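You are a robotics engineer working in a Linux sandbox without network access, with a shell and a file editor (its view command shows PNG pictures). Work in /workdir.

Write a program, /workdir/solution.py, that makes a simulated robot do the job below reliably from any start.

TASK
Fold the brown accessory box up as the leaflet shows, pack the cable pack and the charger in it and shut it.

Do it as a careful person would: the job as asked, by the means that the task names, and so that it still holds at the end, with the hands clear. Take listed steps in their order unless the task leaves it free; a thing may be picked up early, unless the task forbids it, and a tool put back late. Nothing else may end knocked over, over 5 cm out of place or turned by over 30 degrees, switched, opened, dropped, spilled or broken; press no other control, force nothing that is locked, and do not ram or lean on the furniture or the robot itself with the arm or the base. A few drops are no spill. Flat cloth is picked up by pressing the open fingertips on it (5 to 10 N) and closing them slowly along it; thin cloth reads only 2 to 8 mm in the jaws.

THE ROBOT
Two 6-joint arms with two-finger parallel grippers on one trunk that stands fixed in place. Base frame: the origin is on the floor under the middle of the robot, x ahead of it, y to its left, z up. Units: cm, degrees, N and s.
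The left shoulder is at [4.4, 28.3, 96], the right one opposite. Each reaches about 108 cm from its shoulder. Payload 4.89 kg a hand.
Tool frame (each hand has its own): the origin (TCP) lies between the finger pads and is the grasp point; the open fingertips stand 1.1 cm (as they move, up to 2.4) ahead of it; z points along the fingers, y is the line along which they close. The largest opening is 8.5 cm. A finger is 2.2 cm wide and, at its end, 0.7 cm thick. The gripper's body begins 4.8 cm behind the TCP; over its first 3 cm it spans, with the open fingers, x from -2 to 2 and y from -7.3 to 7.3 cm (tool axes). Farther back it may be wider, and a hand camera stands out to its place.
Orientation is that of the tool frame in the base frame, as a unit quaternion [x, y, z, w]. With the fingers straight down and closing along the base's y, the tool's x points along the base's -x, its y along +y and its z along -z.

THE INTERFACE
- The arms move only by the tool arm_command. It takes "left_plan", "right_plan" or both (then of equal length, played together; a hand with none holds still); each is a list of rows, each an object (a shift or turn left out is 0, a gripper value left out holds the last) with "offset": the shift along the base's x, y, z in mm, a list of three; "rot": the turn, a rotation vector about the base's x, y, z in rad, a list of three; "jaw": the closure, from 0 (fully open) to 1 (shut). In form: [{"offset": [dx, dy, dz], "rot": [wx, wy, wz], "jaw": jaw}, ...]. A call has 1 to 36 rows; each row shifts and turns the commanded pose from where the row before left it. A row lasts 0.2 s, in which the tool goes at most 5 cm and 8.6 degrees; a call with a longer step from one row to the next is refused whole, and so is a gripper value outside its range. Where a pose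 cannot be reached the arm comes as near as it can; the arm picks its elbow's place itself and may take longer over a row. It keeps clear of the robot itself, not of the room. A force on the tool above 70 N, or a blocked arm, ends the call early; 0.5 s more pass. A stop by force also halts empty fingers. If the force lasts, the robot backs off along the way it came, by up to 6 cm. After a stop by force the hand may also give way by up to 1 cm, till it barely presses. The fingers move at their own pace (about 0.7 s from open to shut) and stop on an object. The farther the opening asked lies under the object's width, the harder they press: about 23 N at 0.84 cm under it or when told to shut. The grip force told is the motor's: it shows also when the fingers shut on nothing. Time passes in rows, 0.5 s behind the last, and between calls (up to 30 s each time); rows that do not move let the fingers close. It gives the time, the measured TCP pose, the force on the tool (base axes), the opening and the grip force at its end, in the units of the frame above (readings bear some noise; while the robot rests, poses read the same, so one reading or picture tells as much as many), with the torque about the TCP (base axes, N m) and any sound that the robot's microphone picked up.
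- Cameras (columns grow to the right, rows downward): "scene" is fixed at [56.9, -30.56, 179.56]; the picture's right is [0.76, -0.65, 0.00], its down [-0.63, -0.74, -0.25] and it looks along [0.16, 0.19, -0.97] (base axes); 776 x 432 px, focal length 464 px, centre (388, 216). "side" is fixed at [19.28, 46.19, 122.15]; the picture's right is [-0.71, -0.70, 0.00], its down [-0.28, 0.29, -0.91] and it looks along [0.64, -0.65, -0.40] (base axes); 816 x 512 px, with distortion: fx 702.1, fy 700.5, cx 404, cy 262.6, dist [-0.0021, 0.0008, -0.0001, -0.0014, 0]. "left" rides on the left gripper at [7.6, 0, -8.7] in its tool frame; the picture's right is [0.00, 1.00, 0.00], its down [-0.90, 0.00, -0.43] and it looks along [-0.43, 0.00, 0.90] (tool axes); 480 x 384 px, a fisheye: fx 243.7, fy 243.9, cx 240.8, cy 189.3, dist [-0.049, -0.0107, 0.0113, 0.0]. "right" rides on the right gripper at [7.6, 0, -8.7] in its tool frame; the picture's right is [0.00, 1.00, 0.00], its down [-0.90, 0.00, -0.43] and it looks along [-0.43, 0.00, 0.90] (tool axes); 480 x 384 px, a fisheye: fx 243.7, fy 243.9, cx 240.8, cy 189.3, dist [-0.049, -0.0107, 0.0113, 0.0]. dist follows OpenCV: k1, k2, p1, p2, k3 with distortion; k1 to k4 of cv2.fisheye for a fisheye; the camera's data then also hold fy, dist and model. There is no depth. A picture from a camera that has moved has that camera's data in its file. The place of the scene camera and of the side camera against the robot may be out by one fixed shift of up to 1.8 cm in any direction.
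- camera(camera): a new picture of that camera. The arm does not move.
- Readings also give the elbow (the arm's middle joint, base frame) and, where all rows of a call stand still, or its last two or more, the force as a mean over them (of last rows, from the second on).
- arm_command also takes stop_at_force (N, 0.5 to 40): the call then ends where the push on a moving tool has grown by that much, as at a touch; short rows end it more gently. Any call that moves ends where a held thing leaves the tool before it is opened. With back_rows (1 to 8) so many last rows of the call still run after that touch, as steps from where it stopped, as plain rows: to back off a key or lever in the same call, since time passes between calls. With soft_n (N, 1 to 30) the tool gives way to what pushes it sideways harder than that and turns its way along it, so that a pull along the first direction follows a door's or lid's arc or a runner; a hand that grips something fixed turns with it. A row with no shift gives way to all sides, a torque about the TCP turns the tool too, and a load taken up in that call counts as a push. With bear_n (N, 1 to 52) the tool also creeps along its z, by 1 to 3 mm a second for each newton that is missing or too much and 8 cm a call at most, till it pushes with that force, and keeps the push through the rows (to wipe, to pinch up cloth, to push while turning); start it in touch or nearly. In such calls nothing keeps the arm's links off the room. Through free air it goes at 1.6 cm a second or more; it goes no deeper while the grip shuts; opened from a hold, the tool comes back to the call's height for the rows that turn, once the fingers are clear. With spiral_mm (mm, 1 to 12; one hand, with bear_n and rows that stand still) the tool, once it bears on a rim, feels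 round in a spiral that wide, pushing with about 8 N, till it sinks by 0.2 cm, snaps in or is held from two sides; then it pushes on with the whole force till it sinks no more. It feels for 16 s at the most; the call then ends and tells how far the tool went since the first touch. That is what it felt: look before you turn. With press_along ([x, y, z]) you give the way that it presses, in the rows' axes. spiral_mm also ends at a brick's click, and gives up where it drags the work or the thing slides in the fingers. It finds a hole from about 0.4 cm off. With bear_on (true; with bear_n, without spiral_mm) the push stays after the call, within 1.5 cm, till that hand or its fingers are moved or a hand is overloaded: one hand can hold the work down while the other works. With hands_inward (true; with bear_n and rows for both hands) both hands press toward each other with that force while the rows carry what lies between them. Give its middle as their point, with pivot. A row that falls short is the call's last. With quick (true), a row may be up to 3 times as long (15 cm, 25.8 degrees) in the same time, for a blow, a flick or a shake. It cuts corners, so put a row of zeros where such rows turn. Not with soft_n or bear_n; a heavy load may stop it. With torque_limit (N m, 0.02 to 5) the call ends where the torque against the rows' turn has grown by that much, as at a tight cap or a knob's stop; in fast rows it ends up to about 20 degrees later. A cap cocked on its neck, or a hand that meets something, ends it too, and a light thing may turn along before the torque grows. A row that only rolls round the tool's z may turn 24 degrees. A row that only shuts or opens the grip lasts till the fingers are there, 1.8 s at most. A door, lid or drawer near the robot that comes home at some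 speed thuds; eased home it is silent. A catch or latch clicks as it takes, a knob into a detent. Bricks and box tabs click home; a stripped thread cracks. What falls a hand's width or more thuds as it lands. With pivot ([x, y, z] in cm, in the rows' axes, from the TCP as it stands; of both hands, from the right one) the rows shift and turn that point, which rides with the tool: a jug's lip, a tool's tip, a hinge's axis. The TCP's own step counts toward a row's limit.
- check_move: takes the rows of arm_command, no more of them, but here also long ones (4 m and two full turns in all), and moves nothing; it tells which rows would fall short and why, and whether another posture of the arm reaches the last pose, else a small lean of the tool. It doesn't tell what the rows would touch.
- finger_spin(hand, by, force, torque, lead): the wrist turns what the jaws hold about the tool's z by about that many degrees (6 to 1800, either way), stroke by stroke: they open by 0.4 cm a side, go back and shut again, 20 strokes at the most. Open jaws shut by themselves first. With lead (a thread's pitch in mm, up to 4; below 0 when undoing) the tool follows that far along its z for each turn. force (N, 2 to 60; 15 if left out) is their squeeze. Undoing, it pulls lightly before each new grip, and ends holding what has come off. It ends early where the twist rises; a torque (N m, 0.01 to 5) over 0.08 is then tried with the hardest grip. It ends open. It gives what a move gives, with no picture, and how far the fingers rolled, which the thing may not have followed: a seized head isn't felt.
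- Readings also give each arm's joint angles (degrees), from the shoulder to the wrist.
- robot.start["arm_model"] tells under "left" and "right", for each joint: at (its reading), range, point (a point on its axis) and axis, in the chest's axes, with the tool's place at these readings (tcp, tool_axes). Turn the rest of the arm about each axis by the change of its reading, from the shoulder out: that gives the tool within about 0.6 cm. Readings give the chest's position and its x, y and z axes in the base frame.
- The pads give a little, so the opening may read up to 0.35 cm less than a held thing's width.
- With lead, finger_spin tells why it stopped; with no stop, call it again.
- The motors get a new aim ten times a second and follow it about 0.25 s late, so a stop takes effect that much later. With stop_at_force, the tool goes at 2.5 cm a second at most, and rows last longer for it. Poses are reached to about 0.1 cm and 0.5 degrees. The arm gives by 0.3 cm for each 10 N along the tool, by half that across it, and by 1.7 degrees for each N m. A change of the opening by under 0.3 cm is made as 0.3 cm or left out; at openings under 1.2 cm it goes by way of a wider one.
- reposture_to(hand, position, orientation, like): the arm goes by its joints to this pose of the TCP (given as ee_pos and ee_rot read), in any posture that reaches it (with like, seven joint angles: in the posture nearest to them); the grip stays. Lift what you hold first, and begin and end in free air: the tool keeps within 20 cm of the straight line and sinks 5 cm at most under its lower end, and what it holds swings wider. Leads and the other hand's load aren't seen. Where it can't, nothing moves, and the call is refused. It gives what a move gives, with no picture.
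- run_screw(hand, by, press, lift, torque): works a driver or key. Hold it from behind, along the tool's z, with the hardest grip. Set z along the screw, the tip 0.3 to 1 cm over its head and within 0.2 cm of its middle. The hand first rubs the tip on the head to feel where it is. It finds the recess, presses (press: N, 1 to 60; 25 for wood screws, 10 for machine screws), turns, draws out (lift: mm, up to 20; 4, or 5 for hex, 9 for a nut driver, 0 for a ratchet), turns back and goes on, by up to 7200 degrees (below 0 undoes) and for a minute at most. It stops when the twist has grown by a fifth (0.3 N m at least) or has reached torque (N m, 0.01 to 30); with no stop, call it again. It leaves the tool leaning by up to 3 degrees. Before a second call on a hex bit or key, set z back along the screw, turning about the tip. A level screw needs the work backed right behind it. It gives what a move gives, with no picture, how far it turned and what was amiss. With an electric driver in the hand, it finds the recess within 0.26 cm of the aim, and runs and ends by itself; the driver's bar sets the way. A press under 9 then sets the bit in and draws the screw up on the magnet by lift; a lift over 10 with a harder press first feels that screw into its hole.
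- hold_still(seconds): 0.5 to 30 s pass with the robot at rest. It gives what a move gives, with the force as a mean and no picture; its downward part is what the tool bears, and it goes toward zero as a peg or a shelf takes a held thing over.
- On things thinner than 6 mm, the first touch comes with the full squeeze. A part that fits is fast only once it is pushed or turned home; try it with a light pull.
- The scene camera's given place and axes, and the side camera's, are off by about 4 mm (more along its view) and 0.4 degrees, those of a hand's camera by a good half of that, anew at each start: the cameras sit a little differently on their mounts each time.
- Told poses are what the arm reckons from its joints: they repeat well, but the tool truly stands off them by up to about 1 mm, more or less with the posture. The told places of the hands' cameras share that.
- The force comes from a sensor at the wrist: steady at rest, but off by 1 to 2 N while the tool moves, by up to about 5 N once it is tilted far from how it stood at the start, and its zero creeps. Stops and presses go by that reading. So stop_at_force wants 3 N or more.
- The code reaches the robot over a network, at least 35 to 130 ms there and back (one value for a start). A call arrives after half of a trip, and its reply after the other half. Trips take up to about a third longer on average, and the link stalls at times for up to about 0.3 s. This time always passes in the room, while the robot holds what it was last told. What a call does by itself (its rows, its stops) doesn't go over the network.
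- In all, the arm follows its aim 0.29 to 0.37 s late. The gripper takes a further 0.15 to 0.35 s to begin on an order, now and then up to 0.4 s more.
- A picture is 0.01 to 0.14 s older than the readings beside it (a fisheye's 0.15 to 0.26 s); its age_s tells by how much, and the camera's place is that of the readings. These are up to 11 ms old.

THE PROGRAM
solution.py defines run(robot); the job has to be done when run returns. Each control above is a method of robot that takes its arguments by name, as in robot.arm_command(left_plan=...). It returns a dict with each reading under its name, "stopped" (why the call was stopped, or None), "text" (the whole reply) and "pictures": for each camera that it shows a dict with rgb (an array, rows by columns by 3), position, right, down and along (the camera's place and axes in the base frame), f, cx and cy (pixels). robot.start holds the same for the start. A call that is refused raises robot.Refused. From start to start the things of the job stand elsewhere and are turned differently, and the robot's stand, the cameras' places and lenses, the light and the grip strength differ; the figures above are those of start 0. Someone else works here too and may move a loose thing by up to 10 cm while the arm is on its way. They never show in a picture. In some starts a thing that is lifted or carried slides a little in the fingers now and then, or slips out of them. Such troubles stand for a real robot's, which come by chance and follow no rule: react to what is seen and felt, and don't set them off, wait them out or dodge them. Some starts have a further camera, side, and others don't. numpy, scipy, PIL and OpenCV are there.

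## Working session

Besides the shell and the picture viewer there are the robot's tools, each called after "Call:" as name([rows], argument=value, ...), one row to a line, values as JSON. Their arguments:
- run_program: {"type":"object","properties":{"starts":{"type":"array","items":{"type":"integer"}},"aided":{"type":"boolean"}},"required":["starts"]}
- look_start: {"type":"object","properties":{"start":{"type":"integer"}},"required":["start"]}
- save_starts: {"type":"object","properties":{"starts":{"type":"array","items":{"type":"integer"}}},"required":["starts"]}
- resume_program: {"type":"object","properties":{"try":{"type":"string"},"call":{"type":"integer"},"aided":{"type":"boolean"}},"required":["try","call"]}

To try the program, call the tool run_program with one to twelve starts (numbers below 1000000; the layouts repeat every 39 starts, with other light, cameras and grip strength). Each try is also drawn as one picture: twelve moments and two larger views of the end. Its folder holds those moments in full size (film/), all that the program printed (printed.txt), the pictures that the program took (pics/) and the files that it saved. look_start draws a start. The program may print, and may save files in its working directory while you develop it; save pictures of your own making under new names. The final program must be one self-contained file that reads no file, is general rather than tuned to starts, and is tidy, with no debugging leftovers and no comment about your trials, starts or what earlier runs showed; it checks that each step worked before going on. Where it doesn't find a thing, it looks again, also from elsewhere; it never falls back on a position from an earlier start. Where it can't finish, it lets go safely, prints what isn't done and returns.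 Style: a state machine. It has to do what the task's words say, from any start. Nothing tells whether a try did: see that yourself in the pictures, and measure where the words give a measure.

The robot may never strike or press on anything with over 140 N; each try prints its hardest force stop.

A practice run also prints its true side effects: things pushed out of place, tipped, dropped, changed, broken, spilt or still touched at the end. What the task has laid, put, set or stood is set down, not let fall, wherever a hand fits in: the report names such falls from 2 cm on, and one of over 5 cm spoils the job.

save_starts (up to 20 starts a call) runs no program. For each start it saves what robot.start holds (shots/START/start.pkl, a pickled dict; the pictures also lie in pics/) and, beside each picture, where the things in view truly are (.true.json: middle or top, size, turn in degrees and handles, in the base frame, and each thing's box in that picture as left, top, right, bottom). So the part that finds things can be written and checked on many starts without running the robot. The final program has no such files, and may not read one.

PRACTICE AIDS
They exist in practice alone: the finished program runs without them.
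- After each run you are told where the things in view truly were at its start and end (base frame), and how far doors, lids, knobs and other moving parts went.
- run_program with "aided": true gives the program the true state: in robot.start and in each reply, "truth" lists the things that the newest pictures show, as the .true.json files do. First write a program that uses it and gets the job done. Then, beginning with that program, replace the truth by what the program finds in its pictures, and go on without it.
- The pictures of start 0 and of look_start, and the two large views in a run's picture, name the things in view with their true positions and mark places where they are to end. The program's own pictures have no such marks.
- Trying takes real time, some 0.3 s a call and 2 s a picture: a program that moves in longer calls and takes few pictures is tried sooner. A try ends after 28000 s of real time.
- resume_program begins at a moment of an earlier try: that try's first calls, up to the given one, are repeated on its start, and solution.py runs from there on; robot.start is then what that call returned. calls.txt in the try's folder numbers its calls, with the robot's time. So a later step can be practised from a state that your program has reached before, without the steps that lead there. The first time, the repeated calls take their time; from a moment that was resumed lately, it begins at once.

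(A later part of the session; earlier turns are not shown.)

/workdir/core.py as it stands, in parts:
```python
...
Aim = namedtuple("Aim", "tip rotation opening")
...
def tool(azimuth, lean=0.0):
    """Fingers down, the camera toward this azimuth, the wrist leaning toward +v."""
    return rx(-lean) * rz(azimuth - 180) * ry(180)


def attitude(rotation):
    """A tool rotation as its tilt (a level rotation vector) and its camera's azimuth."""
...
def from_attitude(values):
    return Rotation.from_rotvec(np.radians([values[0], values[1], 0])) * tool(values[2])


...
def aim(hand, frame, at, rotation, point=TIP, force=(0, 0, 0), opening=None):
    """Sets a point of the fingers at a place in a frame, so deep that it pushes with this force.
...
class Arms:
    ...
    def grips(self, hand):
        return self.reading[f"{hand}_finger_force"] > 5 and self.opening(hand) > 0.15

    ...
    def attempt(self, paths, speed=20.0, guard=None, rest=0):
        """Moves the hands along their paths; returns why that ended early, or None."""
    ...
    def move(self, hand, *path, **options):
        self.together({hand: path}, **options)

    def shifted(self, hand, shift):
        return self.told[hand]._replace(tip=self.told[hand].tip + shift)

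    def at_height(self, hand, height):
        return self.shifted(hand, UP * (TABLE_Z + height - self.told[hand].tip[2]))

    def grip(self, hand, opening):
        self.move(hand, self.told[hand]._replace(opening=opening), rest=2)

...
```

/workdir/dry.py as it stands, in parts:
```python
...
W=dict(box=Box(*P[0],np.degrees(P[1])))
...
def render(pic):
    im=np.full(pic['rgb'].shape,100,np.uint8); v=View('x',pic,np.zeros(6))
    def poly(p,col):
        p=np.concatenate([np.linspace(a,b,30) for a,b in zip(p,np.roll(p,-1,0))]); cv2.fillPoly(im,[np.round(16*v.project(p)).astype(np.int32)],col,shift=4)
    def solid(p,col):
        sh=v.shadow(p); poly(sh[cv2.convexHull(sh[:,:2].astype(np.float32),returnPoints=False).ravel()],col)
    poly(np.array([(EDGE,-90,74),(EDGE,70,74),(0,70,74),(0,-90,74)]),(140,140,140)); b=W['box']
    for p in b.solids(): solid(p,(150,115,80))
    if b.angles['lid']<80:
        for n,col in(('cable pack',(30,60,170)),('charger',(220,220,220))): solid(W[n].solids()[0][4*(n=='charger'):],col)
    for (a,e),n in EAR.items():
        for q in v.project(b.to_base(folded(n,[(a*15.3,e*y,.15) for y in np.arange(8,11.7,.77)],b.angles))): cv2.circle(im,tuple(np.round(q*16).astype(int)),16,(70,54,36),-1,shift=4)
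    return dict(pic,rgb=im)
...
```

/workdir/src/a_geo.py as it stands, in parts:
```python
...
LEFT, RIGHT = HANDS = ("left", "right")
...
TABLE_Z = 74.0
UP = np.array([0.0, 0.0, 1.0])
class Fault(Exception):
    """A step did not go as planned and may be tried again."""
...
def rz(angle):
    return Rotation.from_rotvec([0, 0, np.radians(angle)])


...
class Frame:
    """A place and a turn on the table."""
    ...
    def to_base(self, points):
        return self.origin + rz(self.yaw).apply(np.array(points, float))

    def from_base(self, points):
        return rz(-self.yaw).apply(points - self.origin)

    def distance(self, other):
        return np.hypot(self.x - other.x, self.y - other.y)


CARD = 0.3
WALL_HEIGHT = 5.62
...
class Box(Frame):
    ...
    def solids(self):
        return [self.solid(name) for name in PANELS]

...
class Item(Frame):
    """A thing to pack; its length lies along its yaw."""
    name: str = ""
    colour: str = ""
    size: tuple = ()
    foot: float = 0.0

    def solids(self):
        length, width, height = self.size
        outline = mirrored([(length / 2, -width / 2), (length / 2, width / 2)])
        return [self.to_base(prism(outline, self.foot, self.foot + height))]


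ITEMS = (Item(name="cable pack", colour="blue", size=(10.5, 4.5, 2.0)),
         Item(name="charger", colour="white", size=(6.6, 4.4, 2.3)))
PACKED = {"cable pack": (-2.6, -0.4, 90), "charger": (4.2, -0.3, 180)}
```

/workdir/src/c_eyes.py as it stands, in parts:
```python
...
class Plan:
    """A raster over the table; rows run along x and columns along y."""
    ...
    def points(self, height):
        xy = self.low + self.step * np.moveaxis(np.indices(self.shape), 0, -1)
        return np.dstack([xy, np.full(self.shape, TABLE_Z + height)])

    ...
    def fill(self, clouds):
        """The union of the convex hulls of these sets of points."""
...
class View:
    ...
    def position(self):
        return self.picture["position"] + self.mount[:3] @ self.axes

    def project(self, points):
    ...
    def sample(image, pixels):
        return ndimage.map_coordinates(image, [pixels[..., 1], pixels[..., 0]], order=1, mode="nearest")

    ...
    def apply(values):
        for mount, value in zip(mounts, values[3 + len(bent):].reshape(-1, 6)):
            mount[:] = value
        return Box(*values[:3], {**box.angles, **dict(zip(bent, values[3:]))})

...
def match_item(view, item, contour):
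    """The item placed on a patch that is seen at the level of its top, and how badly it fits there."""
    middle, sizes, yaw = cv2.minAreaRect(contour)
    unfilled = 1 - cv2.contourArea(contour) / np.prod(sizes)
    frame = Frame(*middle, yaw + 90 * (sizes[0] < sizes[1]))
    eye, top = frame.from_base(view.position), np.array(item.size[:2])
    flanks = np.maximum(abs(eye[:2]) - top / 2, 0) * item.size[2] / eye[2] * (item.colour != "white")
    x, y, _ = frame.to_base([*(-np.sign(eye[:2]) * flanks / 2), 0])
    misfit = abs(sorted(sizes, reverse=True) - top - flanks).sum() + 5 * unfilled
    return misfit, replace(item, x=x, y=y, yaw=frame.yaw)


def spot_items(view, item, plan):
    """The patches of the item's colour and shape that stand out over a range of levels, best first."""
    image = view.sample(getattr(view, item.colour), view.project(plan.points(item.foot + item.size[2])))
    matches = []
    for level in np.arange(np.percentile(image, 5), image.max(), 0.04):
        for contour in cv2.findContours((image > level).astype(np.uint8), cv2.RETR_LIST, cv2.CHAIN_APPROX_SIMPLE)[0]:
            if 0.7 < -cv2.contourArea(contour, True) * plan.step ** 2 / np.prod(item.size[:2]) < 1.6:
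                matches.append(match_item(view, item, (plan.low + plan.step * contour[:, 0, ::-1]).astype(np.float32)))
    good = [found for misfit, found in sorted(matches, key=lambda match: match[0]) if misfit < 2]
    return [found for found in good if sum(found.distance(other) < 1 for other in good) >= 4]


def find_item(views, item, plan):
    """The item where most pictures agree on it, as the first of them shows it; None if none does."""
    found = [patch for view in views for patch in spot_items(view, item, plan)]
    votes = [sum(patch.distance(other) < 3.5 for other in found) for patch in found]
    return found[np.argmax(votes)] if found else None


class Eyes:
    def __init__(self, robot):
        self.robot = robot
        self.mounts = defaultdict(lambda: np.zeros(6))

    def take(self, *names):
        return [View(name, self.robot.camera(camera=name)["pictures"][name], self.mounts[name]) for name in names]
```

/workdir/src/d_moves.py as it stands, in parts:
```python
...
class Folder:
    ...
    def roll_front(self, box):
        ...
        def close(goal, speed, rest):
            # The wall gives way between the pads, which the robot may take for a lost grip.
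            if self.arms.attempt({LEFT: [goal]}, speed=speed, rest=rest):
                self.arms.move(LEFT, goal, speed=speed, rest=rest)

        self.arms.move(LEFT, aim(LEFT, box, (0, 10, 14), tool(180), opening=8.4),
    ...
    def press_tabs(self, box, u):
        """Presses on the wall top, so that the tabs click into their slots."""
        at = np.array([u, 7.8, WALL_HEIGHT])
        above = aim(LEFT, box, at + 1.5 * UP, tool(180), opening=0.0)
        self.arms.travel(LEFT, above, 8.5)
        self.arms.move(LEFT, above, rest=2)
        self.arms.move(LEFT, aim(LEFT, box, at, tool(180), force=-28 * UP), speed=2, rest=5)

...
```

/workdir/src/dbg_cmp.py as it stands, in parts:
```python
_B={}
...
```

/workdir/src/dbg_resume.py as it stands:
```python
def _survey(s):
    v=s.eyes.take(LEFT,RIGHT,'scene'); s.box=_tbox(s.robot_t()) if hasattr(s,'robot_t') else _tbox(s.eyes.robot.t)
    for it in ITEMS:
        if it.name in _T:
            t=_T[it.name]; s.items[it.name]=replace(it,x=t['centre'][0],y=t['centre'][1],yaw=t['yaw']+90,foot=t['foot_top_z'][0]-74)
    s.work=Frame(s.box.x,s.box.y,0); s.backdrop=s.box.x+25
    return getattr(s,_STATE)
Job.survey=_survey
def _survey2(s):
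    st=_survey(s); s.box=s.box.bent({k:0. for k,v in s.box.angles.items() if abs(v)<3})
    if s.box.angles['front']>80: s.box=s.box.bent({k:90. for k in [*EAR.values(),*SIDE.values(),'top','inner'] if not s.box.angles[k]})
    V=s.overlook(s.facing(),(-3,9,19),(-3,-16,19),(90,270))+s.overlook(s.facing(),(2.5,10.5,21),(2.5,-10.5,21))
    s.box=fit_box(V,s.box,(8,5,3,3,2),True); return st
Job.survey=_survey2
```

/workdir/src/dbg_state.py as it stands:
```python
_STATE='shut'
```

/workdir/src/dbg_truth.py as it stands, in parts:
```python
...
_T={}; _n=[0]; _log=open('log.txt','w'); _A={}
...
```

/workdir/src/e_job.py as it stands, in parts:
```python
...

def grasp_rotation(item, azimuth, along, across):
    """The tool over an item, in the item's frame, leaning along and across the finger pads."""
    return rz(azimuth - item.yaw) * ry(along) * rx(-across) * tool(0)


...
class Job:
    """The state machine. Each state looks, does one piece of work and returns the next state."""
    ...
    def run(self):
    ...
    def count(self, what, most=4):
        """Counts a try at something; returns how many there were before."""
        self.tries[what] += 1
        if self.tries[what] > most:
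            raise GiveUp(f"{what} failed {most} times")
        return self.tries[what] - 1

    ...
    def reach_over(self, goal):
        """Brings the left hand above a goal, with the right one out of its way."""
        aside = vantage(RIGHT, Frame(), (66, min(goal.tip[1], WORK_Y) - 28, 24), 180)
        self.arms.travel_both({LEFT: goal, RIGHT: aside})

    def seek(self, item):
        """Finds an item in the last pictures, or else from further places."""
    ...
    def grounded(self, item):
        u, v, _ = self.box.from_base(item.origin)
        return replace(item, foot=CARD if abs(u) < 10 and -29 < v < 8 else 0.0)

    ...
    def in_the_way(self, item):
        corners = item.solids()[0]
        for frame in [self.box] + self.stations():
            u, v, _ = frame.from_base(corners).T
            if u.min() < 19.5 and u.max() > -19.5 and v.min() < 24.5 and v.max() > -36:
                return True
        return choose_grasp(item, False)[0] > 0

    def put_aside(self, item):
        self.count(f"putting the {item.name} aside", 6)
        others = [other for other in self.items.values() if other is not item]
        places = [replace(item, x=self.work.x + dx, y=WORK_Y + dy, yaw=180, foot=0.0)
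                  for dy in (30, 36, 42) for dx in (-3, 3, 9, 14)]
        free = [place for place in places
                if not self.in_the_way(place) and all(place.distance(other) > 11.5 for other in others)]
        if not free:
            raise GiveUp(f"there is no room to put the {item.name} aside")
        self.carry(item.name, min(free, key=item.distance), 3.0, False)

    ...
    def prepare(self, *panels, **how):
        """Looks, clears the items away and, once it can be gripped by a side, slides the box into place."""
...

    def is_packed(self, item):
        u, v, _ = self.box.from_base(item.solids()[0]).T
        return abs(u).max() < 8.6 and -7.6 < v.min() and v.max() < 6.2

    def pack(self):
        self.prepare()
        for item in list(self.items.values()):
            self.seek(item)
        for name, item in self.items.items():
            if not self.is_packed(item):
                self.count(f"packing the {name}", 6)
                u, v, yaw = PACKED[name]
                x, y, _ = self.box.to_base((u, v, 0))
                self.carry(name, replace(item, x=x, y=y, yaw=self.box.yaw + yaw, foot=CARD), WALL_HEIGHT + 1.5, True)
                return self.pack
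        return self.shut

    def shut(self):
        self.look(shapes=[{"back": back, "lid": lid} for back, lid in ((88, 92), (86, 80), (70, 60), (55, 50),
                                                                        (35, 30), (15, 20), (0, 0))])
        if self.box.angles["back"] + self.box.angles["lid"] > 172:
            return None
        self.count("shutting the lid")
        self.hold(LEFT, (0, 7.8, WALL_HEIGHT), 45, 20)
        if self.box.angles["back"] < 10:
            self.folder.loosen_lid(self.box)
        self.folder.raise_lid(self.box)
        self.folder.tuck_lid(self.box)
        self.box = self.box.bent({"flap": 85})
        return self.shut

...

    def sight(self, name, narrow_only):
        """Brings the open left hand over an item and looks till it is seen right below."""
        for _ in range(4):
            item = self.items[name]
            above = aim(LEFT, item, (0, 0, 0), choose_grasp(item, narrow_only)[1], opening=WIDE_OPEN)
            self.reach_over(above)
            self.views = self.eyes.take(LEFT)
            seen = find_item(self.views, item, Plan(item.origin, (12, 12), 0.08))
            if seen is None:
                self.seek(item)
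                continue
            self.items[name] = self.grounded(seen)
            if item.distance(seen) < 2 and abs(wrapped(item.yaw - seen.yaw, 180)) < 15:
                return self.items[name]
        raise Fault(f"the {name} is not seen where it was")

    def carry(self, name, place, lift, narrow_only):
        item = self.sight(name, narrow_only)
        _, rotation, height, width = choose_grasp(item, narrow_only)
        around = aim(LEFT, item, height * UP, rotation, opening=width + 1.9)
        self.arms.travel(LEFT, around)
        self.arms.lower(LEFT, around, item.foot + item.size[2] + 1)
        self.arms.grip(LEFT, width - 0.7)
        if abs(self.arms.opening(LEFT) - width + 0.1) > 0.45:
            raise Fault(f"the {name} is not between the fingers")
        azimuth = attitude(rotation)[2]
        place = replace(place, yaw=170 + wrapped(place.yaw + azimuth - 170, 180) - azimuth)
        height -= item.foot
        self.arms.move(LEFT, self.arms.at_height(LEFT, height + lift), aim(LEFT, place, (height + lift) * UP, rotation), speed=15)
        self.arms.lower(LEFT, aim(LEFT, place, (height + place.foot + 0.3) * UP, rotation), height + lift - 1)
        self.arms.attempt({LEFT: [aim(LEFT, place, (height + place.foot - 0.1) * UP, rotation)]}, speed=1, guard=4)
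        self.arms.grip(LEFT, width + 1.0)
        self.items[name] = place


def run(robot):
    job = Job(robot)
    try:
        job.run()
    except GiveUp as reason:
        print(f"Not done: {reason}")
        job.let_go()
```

```bash
cd /workdir && python - <<'EOF'
p='/workdir/src/c_eyes.py'; s=open(p).read()
a=s.index("def spot_items("); b=s.index("def find_item(")
s=s[:a]+'''def patches(view, item, plan):
    """The outlines, at all levels of the item's colour, of patches about as large as one of its faces."""
    image = view.sample(getattr(view, item.colour), view.project(plan.points(item.top)))
    for level in np.arange(np.percentile(image, 5), image.max(), 0.04):
        for contour in cv2.findContours((image > level).astype(np.uint8), cv2.RETR_LIST, cv2.CHAIN_APPROX_SIMPLE)[0]:
            if 0.3 < -cv2.contourArea(contour, True) * plan.step ** 2 / np.prod(item.size[:2]) < 1.6:
                yield (plan.low + plan.step * contour[:, 0, ::-1]).astype(np.float32)


def spot_items(view, item, plan):
    """The places, best first, where the picture steadily shows the item lying flat."""
    matches = sorted((match_item(view, item, patch) for patch in patches(view, item, plan)), key=lambda match: match[0])
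    good = [found for misfit, found in matches if misfit < 2]
    return [found for found in good if sum(found.distance(other) < 1 for other in good) >= 4]


'''+s[b:]
s=s.replace("class Eyes:",'''def glimpse_item(views, item, plan):
    """The item, however it leans or stands, where two cameras' rays to its colour meet; or None."""
    rays = [np.array([[*cv2.minAreaRect(patch)[0], TABLE_Z + item.top] for patch in patches(view, item, plan)])
            .reshape(-1, 3) - view.position for view in views]
    best, found = 10.0, None
    for height in np.arange(0.5, 8, 0.25):
        first, second = (view.position + ray * (TABLE_Z + height - view.position[2]) / ray[:, 2:]
                         for view, ray in zip(views, rays))
        for point in first:
            votes = np.prod([np.exp(-np.sum((points - point) ** 2, axis=1)).sum() for points in (first, second)])
            if votes > best:
                best, found = votes, replace(item, x=point[0], y=point[1], foot=height - item.size[2], flat=False)
    return found


class Eyes:''')
s=s.replace("replace(item, x=x, y=y, yaw=frame.yaw)","replace(item, x=x, y=y, yaw=frame.yaw, flat=True)")
open(p,'w').write(s)

p='/workdir/src/a_geo.py'; s=open(p).read()
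a=s.index("    foot: float = 0.0"); b=s.index("ITEMS = (")
s=s[:a]+'''    foot: float = 0.0
    flat: bool = True

    @property
    def top(self):
        return self.foot + self.size[2]

    def footprint(self):
        return self.rectangle(*self.size[:2])


'''+s[b:]
s=s.replace('''    def distance(self, other):''','''    def rectangle(self, length, width):
        return self.to_base([(a * length / 2, b * width / 2, 0) for a in (-1, 1) for b in (-1, 1)])

    def distance(self, other):''')
open(p,'w').write(s)

p='/workdir/src/d_moves.py'; s=open(p).read()
s=s.replace('''            if self.arms.attempt({LEFT: [goal]}, speed=speed, rest=rest):
                self.arms.move(LEFT, goal, speed=speed, rest=rest)
''','''            for _ in range(4):
                stop = self.arms.attempt({LEFT: [goal]}, speed=speed, rest=rest)
                if not stop:
                    return
                if "left the tool" not in stop:
                    raise Fault(stop)
''')
s=s.replace("np.array([u, 7.8, WALL_HEIGHT])","np.array([u, 7.7, WALL_HEIGHT])").replace("force=-28 * UP), speed=2, rest=5)","force=-28 * UP), speed=2, rest=8)")
open(p,'w').write(s)

p='/workdir/src/e_job.py'; s=open(p).read()
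s=s.replace("corners = item.solids()[0]","corners = item.footprint()")
a=s.index("    def is_packed("); b=s.index("    def shut(")
s=s[:a]+'''    def pack(self):
        self.prepare()
        self.take_stock()
        for name, item in self.items.items():
            if self.is_packed(item):
                continue
            self.count(f"packing the {name}", 10)
            if item.flat and self.hand_fits(item):
                self.carry(name, self.berth(item), WALL_HEIGHT + 1.5, True)
            elif not self.is_inside(item):
                self.nudge(item, item.origin + rz(self.box.yaw).apply([0, 8, 0]))
            elif self.is_inside(self.other(item)):
                self.nudge(item, self.berth(item).origin)
            else:
                self.nudge(item, self.box.to_base([0, -1.2, 0]))
            return self.pack
        return self.shut

'''+s[b:]
s=s.replace('''    def sight(self, name''','''    def other(self, item):
        return next(other for other in self.items.values() if other.name != item.name)

    def berth(self, item):
        u, v, yaw = PACKED[item.name]
        x, y, _ = self.box.to_base((u, v, 0))
        return replace(item, x=x, y=y, yaw=self.box.yaw + yaw, foot=CARD)

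    def is_inside(self, item):
        u, v, _ = self.box.from_base(item.origin)
        return abs(u) < 10 and -29 < v < 8

    def is_packed(self, item):
        """Whether it lies flat in the box, clear of the lid's wings and flap and of the other item's place."""
        other = self.other(item)
        taken = other.footprint() if self.is_inside(other) else self.berth(other).rectangle(other.size[0] + 1, 7.5)
        u, v, _ = self.box.from_base(item.footprint()).T
        return (item.flat and abs(u).max() < 8.6 and -7.6 < v.min() and v.max() < 6.2
                and (self.is_inside(other) or not overlap(item.footprint(), [taken])))

    def hand_fits(self, item):
        walls = [solid for solid in self.box.solids() if solid[:, 2].max() > TABLE_Z + 3]
        return not (overlap(item.rectangle(4.4, 14.2), walls)
                    or overlap(item.rectangle(2.6, 8.4), [self.other(item).footprint()]))

    def take_stock(self):
        """Finds both items in or before the box, and whether they lie flat."""
        views, plan = self.views, Plan(self.box.to_base((3, 13, 0)), (17, 27), 0.15)
        for item in list(self.items.values()):
            lying, anyhow = find_item(views, item, plan), glimpse_item(views, item, plan)
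            if anyhow and (lying is None or anyhow.foot > 1.2):
                self.items[item.name] = replace(anyhow, foot=item.foot)
            else:
                self.seek(item)

    def nudge(self, item, goal):
        """Lays the shut fingertips on an item that cannot be gripped as it lies and slides it toward a goal."""
        above = aim(LEFT, Frame(item.x, item.y), 9 * UP, tool(180), opening=0.0)
        self.reach_over(above)
        self.arms.attempt({LEFT: [self.arms.at_height(LEFT, 1.0)]}, speed=1.5, guard=4)
        self.arms.attempt({LEFT: [self.arms.shifted(LEFT, -0.1 * UP),
                                  self.arms.shifted(LEFT, goal - item.origin - 0.1 * UP)]}, speed=2.5, guard=15)

    def set_down(self, place, rotation, height, lift):
        """Lowers the held item till it touches; returns whether that was on the ground of this place."""
        self.arms.move(LEFT, self.arms.at_height(LEFT, height + lift),
                       aim(LEFT, place, (height + lift) * UP, rotation), speed=15)
        ground = aim(LEFT, place, (height + place.foot - 0.1) * UP, rotation)
        self.arms.attempt({LEFT: [ground]}, speed=2, guard=5)
        return self.arms.told[LEFT].tip[2] < ground.tip[2] + 1.5 or not self.arms.grips(LEFT)

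    def sight(self, name''')
s=s.replace('''        other = self.other(item)
        taken = other.footprint() if self.is_inside(other) else self.berth(other).rectangle(other.size[0] + 1, 7.5)
''','''        other = self.other(item)
        taken = self.berth(other).rectangle(other.size[0] + 1, 7.5)
''')
a=s.index("        self.arms.move(LEFT, self.arms.at_height(LEFT, height + lift), aim("); b=s.index("def run(robot)")
s=s[:a]+'''        if self.set_down(place, rotation, height, lift):
            self.items[name] = place
        else:
            self.set_down(item, rotation, height, lift)
        self.arms.grip(LEFT, width + 1.0)


'''+s[b:]
s=s.replace('''        u, v, _ = self.box.from_base(item.origin)
        return replace(item, foot=CARD if abs(u) < 10 and -29 < v < 8 else 0.0)''','''        return replace(item, foot=CARD if self.is_inside(item) else 0.0)''')
s=s.replace('''        others = [other for other in self.items.values() if other is not item]
''','').replace('''        free = [place for place in places
                if not self.in_the_way(place) and all(place.distance(other) > 11.5 for other in others)]''','''        free = [place for place in places if not self.in_the_way(place) and place.distance(self.other(item)) > 11.5]''')
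s=s.replace('''def grasp_rotation(''','''def overlap(corners, others):
    plan = Plan(corners.mean(axis=0), (9, 9), 0.1)
    return (plan.fill([corners]) & plan.fill(others)).any()


def grasp_rotation(''')
open(p,'w').write(s)
p='/workdir/dry.py'; s=open(p).read()
s=s.replace("solid(W[n].solids()[0][4*(n=='charger'):],col)","solid(np.r_[W[n].footprint()+W[n].foot*UP,W[n].footprint()+W[n].top*UP][4*(n=='charger'):],col)")
open(p,'w').write(s)
EOF
cat > src/dbg_drop.py <<'EOF'
_sd=Job.set_down
def set_down(s,place,rotation,height,lift):
    D=_DROPS[place.name]; it=s.items[place.name]
    if D and s.box.from_base(it.origin)[1]>D[0]+2:
        v=D.pop(0); a=s.arms.at_height(LEFT,height+lift); b=aim(LEFT,place,(height+lift)*UP,rotation)
        va,vb=(s.box.from_base(x.tip)[1] for x in(a,b)); f=(va-v)/(va-vb)
        s.arms.move(LEFT,a,Aim(a.tip+f*(b.tip-a.tip),from_attitude(attitude(a.rotation)*(1-f)+f*attitude(b.rotation)),None),speed=15)
        s.arms.grip(LEFT,6.5); raise Fault(f'test drop at {v}')
    return _sd(s,place,rotation,height,lift)
Job.set_down=set_down
_ts=Job.take_stock
def take_stock(s):
    _ts(s); o=''
    for n,i in s.items.items():
        t=_T[n]; k=(*t['centre'],t['tilt'])
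        if _B.get(n)!=k: o+=f" {n[:3]} true{s.box.from_base(np.array(t['centre'])).round(1).tolist()} yaw{t['yaw']:.0f} tilt{t['tilt']} seen{s.box.from_base(i.origin)[:2].round(1).tolist()} flat{i.flat:d}"
        _B[n]=k
    print(s.eyes.robot.n,o.replace(', ',','))
Job.take_stock=take_stock
Job.shut=lambda s:None
EOF
./build.sh dbg_truth.py dbg_cmp.py; export OMP_NUM_THREADS=1 OPENBLAS_NUM_THREADS=1; python dry.py 14 2>&1 | tail -3 | cut -c1-100
printf "_STATE='pack'\n_DROPS={'cable pack':[12,9,6,3],'charger':[11,8.7,7,4]}\n" > src/dbg_state.py; ./build.sh dbg_truth.py dbg_cmp.py dbg_resume.py dbg_state.py dbg_drop.py; grep -B3 -m1 "pack/carry" runs/042_start73/log.txt | cut -c1-60; grep "flap=" runs/042_start73/log.txt | head -4 | cut -c1-40
```

```text
126 look ERR(0.02,0.01,0.0) s1.00 nfe+3
279 look ERR(-0.19,-0.01,-0.0) s0.92 
14 202 560 93 fold_sides/crease:0.1 crease/let_back:-1.0 fold_front/crease_front:1.4 fold_front/roll
228 538.9 look/look/overlook/travel_both  L(2.5,10.5,21.0) F
230 538.9 look  ERR(0.10,0.03,-0.3) s0.97 
231 541.8 carry/sight/reach_over/travel_both  L(2.4,30.1,10.
233 543.2 pack/carry/travel  L(2.5,30.1,10.0) F1,1,0 w6.4 rF
222 524.4 fold_wings/crease/lift  lF-2,-
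223 527.7 fold_wings/crease  lF-3,-0,34 
224 530.0 fold_wings/crease/let_back  lF
227 535.5 look flap=60 ERR(0.04,0.13,-0.
```

```bash
cd /workdir && wc -l src/* && cat build.sh && cat src/a_geo.py src/b_arms.py
```

```text
  188 src/a_geo.py
  239 src/b_arms.py
  302 src/c_eyes.py
  260 src/d_moves.py
   15 src/dbg_cmp.py
   20 src/dbg_drop.py
   10 src/dbg_fake.py
   14 src/dbg_resume.py
    2 src/dbg_state.py
   58 src/dbg_truth.py
  416 src/e_job.py
 1524 total
#!/bin/bash
cd /workdir/src; cat a_geo.py b_arms.py c_eyes.py d_moves.py e_job.py > ../core.py; cat ../core.py "$@" > ../solution.py; cd ..; python -c "import ast;ast.parse(open('solution.py').read())"
"""Folds the brown accessory box, packs the cable pack and the charger and shuts the lid.

Lengths are in cm, angles in degrees, forces in N. The box frame has its origin on the table under
the middle of the box's floor, v toward the front wall, u across the box and z up.
"""
from collections import Counter, defaultdict, namedtuple
from dataclasses import dataclass, field, replace

import cv2
import numpy as np
from scipy import ndimage
from scipy.spatial.transform import Rotation

LEFT, RIGHT = HANDS = ("left", "right")
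SIGN = {LEFT: 1, RIGHT: -1}
OTHER = {LEFT: RIGHT, RIGHT: LEFT}
TABLE_Z = 74.0
UP = np.array([0.0, 0.0, 1.0])


class Fault(Exception):
    """A step did not go as planned and may be tried again."""


class GiveUp(Exception):
    """The job cannot be finished."""


# ---------------------------------------------------------------------------------- geometry

def sind(angle):
    return np.sin(np.radians(angle))


def cosd(angle):
    return np.cos(np.radians(angle))


def bearing(vector):
    return np.degrees(np.arctan2(vector[1], vector[0]))


def wrapped(angle, period=360):
    return (angle + period / 2) % period - period / 2


def rx(angle):
    return Rotation.from_rotvec([np.radians(angle), 0, 0])


def ry(angle):
    return Rotation.from_rotvec([0, np.radians(angle), 0])


def rz(angle):
    return Rotation.from_rotvec([0, 0, np.radians(angle)])


def slope(angle):
    """The direction in the box's v-z plane that lies this far above +v."""
    return np.array([0.0, cosd(angle), sind(angle)])


def mirrored(half):
    return half + [(-u, v) for u, v in reversed(half)]


@dataclass
class Frame:
    """A place and a turn on the table."""
    x: float = 0.0
    y: float = 0.0
    yaw: float = 0.0

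    @property
    def origin(self):
        return np.array([self.x, self.y, TABLE_Z])

    def to_base(self, points):
        return self.origin + rz(self.yaw).apply(np.array(points, float))

    def from_base(self, points):
        return rz(-self.yaw).apply(points - self.origin)

    def rectangle(self, length, width):
        return self.to_base([(a * length / 2, b * width / 2, 0) for a in (-1, 1) for b in (-1, 1)])

    def distance(self, other):
        return np.hypot(self.x - other.x, self.y - other.y)


CARD = 0.3
WALL_HEIGHT = 5.62
BLANK_MIDDLE = (0.0, -6.85, 0.0)
Panel = namedtuple("Panel", "parent hinge outward outline")
SIDE = {1: "far side", -1: "near side"}
WING = {1: "far wing", -1: "near wing"}
EAR = {(1, 1): "far front ear", (-1, 1): "near front ear",
       (1, -1): "far back ear", (-1, -1): "near back ear"}


def cut_panels():
    """The panels of the blank as it lies flat, each after the one that it hangs on."""
    panels = {"floor": Panel(None, None, None, mirrored([(10.15, -8.15), (10.15, 8.15)]))}
    for name, parent, half in (
            ("front", "floor", [(10.25, 8.15), (10.25, 13.47)]),
            ("top", "front", [(10.25, 13.47), (10.25, 14.13)]),
            ("inner", "top", [(9.85, 14.13), (9.6, 19.25)]),
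            ("back", "floor", [(10.15, -8.15), (10.15, -13.45)]),
            ("lid", "back", [(9.7, -13.45), (9.7, -28.76)]),
            ("flap", "lid", [(9.2, -28.76), (8.1, -33.3)])):
        v = half[0][1]
        panels[name] = Panel(parent, (0, v), (0, np.sign(v)), mirrored(half))
    side = [(10.15, -7.81), (15.47, -7.81), (15.47, 7.81), (10.15, 7.81)]
    ear = [(10.5, 7.81), (15.3, 7.81), (15.3, 11.7), (14.3, 13.8), (10.5, 13.8)]
    wing = [(9.7, -14.25), (10.95, -14.65), (12.2, -15.7), (13.2, -17.3), (14.25, -19.2),
            (14.25, -26.5), (9.7, -28.2)]
    for s in (1, -1):
        panels[SIDE[s]] = Panel("floor", (s * 10.15, 0), (s, 0), [(s * u, v) for u, v in side])
        panels[WING[s]] = Panel("lid", (s * 9.7, 0), (s, 0), [(s * u, v) for u, v in wing])
        for t in (1, -1):
            panels[EAR[s, t]] = Panel(SIDE[s], (0, t * 7.81), (0, t), [(s * u, t * v) for u, v in ear])
    return panels


PANELS = cut_panels()


def folded(name, points, angles):
    """Where points of a flat panel (z = 0 on its outer face) come to lie at these crease angles."""
    points = np.array(points, float)
    while name != "floor":
        panel = PANELS[name]
        angle = angles.get(name, 0.0)
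        if angle:
            hinge, outward = np.array([*panel.hinge, CARD / 2]), np.array([*panel.outward, 0.0])
            out, high = ((points - hinge) @ outward)[..., None], ((points - hinge) @ UP)[..., None]
            cos, sin = cosd(angle) - 1, sind(angle)
            points = points + (out * cos - high * sin) * outward + (out * sin + high * cos) * UP
        name = panel.parent
    return points


def prism(outline, low, high):
    return np.array([(u, v, z) for z in (low, high) for u, v in outline], float)


@dataclass
class Box(Frame):
    angles: dict = field(default_factory=lambda: dict.fromkeys(PANELS, 0.0))

    def solid(self, name):
        return self.to_base(folded(name, prism(PANELS[name].outline, 0, CARD), self.angles))

    def solids(self):
        return [self.solid(name) for name in PANELS]

    def bent(self, angles):
        return replace(self, angles={**self.angles, **angles})

    def placed(self, middle, yaw):
        """The box with the middle of its blank at this place."""
        x, y = middle[:2] - rz(yaw).apply(BLANK_MIDDLE)[:2]
        return replace(self, x=x, y=y, yaw=yaw)


@dataclass
class Item(Frame):
    """A thing to pack; its length lies along its yaw."""
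    name: str = ""
    colour: str = ""
    size: tuple = ()
    foot: float = 0.0
    flat: bool = True

    @property
    def top(self):
        return self.foot + self.size[2]

    def footprint(self):
        return self.rectangle(*self.size[:2])


ITEMS = (Item(name="cable pack", colour="blue", size=(10.5, 4.5, 2.0)),
         Item(name="charger", colour="white", size=(6.6, 4.4, 2.3)))
PACKED = {"cable pack": (-2.6, -0.4, 90), "charger": (4.2, -0.3, 180)}


# -------------------------------------------------------------------------------------- arms

# Points on the shut fingers, in the tool frame: the tip's middle and its two long edges.
TIP = np.array([0.0, 0.0, 2.4])
TOE = np.array([-1.1, 0.0, 2.4])
HEEL = np.array([1.1, 0.0, 2.4])
# Balls (x, y, z, radius) round the fingers, their links, the camera and the wrist.
HAND_BALLS = np.array([(0, 0, 0.5, 2), (0, 4.6, -3, 3.3), (0, -4.6, -3, 3.3), (8, 0, -7.5, 3),
                       (0, 0, -9, 5.5), (0, 0, -16, 5), (0, 0, -24, 6.5)])
WIDE_OPEN = 8.5
STRETCH_LIMIT = 79.5
ROW_TIME = 0.2
CLEAR_HEIGHT = 10.0
Aim = namedtuple("Aim", "tip rotation opening")


def tip_length(opening):
    """How far the fingertips stand ahead of the TCP."""
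    return np.sqrt(5.75 ** 2 - (3.7 - (WIDE_OPEN - opening) / 2) ** 2) - 3.33


def tool(azimuth, lean=0.0):
    """Fingers down, the camera toward this azimuth, the wrist leaning toward +v."""
    return rx(-lean) * rz(azimuth - 180) * ry(180)


def attitude(rotation):
    """A tool rotation as its tilt (a level rotation vector) and its camera's azimuth."""
    axis = np.cross(-UP, rotation.apply(UP))
    size = np.linalg.norm(axis)
    tilt = axis * np.arcsin(min(size, 1.0)) / max(size, 1e-9)
    level = Rotation.from_rotvec(-tilt) * rotation
    return np.array([*np.degrees(tilt[:2]), bearing(level.apply([1.0, 0, 0])) % 360])


def from_attitude(values):
    return Rotation.from_rotvec(np.radians([values[0], values[1], 0])) * tool(values[2])


def shoulder(hand):
    return np.array([6.0, SIGN[hand] * 42.0, 96.0])


def arm_joints(hand, tip, rotation):
    """A point on each joint's axis, with that axis, and how far the arm is stretched."""
    along, base, offset = rotation.apply(UP), shoulder(hand), -SIGN[hand] * 13.4
    wrist = tip - 26.6 * along
    turn = bearing(wrist - base) - np.degrees(np.arcsin(offset / np.hypot(*(wrist - base)[:2])))
    ahead, across = rz(turn).as_matrix().T[:2]
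    link = np.cross(along, across)
    link /= np.linalg.norm(link)
    forearm_end = wrist - 10 * link - offset * across
    span = forearm_end - base
    stretch = np.linalg.norm(span)
    bend = np.arccos(min(1.0, (42.5 ** 2 + stretch ** 2 - 39.2 ** 2) / (2 * 42.5 * stretch)))
    rise = np.arctan2(span[2], span @ ahead) + bend
    elbow = base + 42.5 * (np.cos(rise) * ahead + np.sin(rise) * UP)
    return [(base, UP), (base, across), (elbow, across)], stretch


def in_reach(hand, tip, rotation):
    return arm_joints(hand, tip, rotation)[1] <= STRETCH_LIMIT


def aim(hand, frame, at, rotation, point=TIP, force=(0, 0, 0), opening=None):
    """Sets a point of the fingers at a place in a frame, so deep that it pushes with this force.

    Where the arm would not reach, the wrist leans toward the shoulder."""
    turn, target = rz(frame.yaw), frame.to_base(at)
    hinge = np.cross(UP, shoulder(hand) - target)
    for lean in range(21):
        leaning = Rotation.from_rotvec(hinge / np.linalg.norm(hinge) * np.radians(lean)) * turn * rotation
        tip = target + leaning.apply(TIP - point)
        joints, stretch = arm_joints(hand, tip, leaning)
        if stretch <= STRETCH_LIMIT:
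            levers = np.array([np.cross(axis, tip - place) for place, axis in joints])
            compliance = levers.T @ np.diag([2.2e-6, 2.9e-6, 2.0e-6]) @ levers + 0.0316 * np.eye(3)
            return Aim(tip + compliance @ turn.apply(np.array(force, float)), leaning, opening)
    raise Fault(f"a place is out of the {hand} hand's reach")


def vantage(hand, frame, at, azimuth):
    """The open, upright hand at a place, or as near to it as the arm reaches."""
    tip, rotation = frame.to_base(at), tool(frame.yaw + azimuth)
    while not in_reach(hand, tip, rotation):
        tip[:2] += 0.01 * (shoulder(hand) - tip)[:2]
    return Aim(tip, rotation, WIDE_OPEN)


def gap(first, second):
    """The room between two hands."""
    centres = [place.tip + place.rotation.apply(HAND_BALLS[:, :3] - TIP) for place in (first, second)]
    radii = HAND_BALLS[:, 3]
    return np.min(np.linalg.norm(centres[0][:, None] - centres[1], axis=2) - radii[:, None] - radii)


class Arms:
    """Turns aims into rows and keeps track of what the hands were last told."""

    def __init__(self, robot):
        self.robot = robot
        self.reading = robot.start
        self.told = {}
        self.clicks = 0
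        self.resync()

    def measured(self, hand):
        rotation = Rotation.from_quat(self.reading[f"{hand}_ee_rot"])
        return Aim(np.array(self.reading[f"{hand}_ee_pos"]) + rotation.apply(TIP), rotation, None)

    def force(self, hand):
        return np.array(self.reading[f"{hand}_ft_force"])

    def opening(self, hand):
        return self.reading[f"{hand}_grip_width"]

    def grips(self, hand):
        return self.reading[f"{hand}_finger_force"] > 5 and self.opening(hand) > 0.15

    def resync(self):
        self.told = {hand: self.measured(hand) for hand in HANDS}

    def true_up(self, *hands):
        """Corrects the record of hands that rest in free air by their readings."""
        for hand in hands:
            measured, told = self.measured(hand), self.told[hand]
            turn = np.degrees((measured.rotation * told.rotation.inv()).magnitude())
            if np.linalg.norm(measured.tip - told.tip) > 0.15 or turn > 0.7:
                self.told[hand] = measured

    def wait(self, seconds):
        self.reading = self.robot.hold_still(seconds=seconds)

    def samples(self, paths, speed):
        """The aims of the hands at the end of each row."""
        last, samples = dict(self.told), []
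        for index in range(max(map(len, paths.values()))):
            goals = {hand: path[min(index, len(path) - 1)] for hand, path in paths.items()}
            legs, count = {}, 1
            for hand, goal in goals.items():
                begin = attitude(last[hand].rotation)
                shift, turn = goal.tip - last[hand].tip, attitude(goal.rotation) - begin
                legs[hand] = (last[hand].tip, shift, begin, turn)
                count = max(count, int(np.ceil(np.linalg.norm(shift) / (speed * ROW_TIME))),
                            int(np.ceil(np.linalg.norm(turn) / np.clip(3 * speed, 4, 7.5))))
            for part in np.arange(1, count + 1) / count:
                samples.append({hand: Aim(tip + part * shift, from_attitude(begin + part * turn), goals[hand].opening)
                                for hand, (tip, shift, begin, turn) in legs.items()})
            last.update(goals)
        return samples

    def row(self, hand, goal):
        """The next row toward a goal, rounded as the robot rounds it so that no error builds up."""
        last = self.told[hand]
        turn = (goal.rotation * last.rotation.inv()).as_rotvec().round(4)
        rotation = Rotation.from_rotvec(turn) * last.rotation
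        swung = last.tip - last.rotation.apply(TIP) + rotation.apply(TIP)
        offset = (10 * (goal.tip - swung)).round(1)
        self.told[hand] = Aim(swung + offset / 10, rotation, None)
        row = {"offset": offset.tolist(), "rot": turn.tolist()}
        if goal.opening is not None:
            row["jaw"] = float(np.clip(1 - goal.opening / WIDE_OPEN, 0, 1))
        return row

    def send(self, samples, guard):
        """Plays one call; returns why it ended early, or None."""
        arguments = {f"{hand}_plan": [] for hand in samples[0]}
        for sample in samples:
            for hand, goal in sample.items():
                arguments[f"{hand}_plan"].append(self.row(hand, goal))
        if guard:
            arguments["stop_at_force"] = guard
        self.reading = self.robot.arm_command(**arguments)
        text = self.reading["text"]
        self.clicks += sum(line.count("click") for line in text.splitlines() if line.startswith("heard"))
        strayed = any(np.linalg.norm(self.measured(hand).tip - self.told[hand].tip) > 3 for hand in samples[0])
        stop = self.reading["stopped"] or ("the arm fell short" if strayed or "out of reach" in text else None)
        if stop:
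            self.resync()
        return stop

    def attempt(self, paths, speed=20.0, guard=None, rest=0):
        """Moves the hands along their paths; returns why that ended early, or None."""
        idle = {hand: [self.told[hand]] for hand in HANDS if hand not in paths}
        samples = self.samples(paths, speed)
        samples += samples[-1:] * rest
        for first in range(0, len(samples), 36):
            stop = self.send(samples[first:first + 36], guard)
            if stop:
                # A stop also ends the push of a hand that holds the box down.
                if any(np.linalg.norm(path[0].tip - self.told[hand].tip) > 0.3 for hand, path in idle.items()):
                    self.send(self.samples(idle, 10.0), None)
                return stop
        return None

    def together(self, paths, **options):
        stop = self.attempt(paths, **options)
        if stop:
            raise Fault(stop)

    def move(self, hand, *path, **options):
        self.together({hand: path}, **options)

    def shifted(self, hand, shift):
        return self.told[hand]._replace(tip=self.told[hand].tip + shift)

    def at_height(self, hand, height):
        return self.shifted(hand, UP * (TABLE_Z + height - self.told[hand].tip[2]))

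    def grip(self, hand, opening):
        self.move(hand, self.told[hand]._replace(opening=opening), rest=2)

    def route(self, hand, goal, height=CLEAR_HEIGHT):
        """A path that rises, crosses at a safe height and ends above the goal, or at it if it is higher."""
        above = goal._replace(tip=np.array([*goal.tip[:2], max(goal.tip[2], TABLE_Z + height)]))
        low = self.told[hand].tip[2] < TABLE_Z + height - 0.5
        return [self.at_height(hand, height), above] if low else [above]

    def travel(self, hand, goal, height=CLEAR_HEIGHT):
        self.move(hand, *self.route(hand, goal, height))

    def travel_both(self, goals, height=CLEAR_HEIGHT):
        """Brings both hands above their goals: at once, or in the order that keeps them farther apart."""
        def room(paths):
            return min(3.0, *(gap(*sample.values()) for sample in self.samples(paths, 10)))

        routes = {hand: self.route(hand, goals[hand], height) for hand in HANDS}
        in_turn = [{hand: routes[hand], other: [self.told[other]] * len(routes[hand]) + routes[other]}
                   for hand, other in OTHER.items()]
        self.together(max([routes, *in_turn], key=room), rest=2)
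        self.true_up(*HANDS)

    def lower(self, hand, goal, guarded_from):
        """Comes down on the goal from above, feeling its way below the given height."""
        brink = goal._replace(tip=np.array([*goal.tip[:2], TABLE_Z + guarded_from]))
        self.move(hand, brink, speed=10)
        self.move(hand, goal, speed=2.5, guard=6)
```

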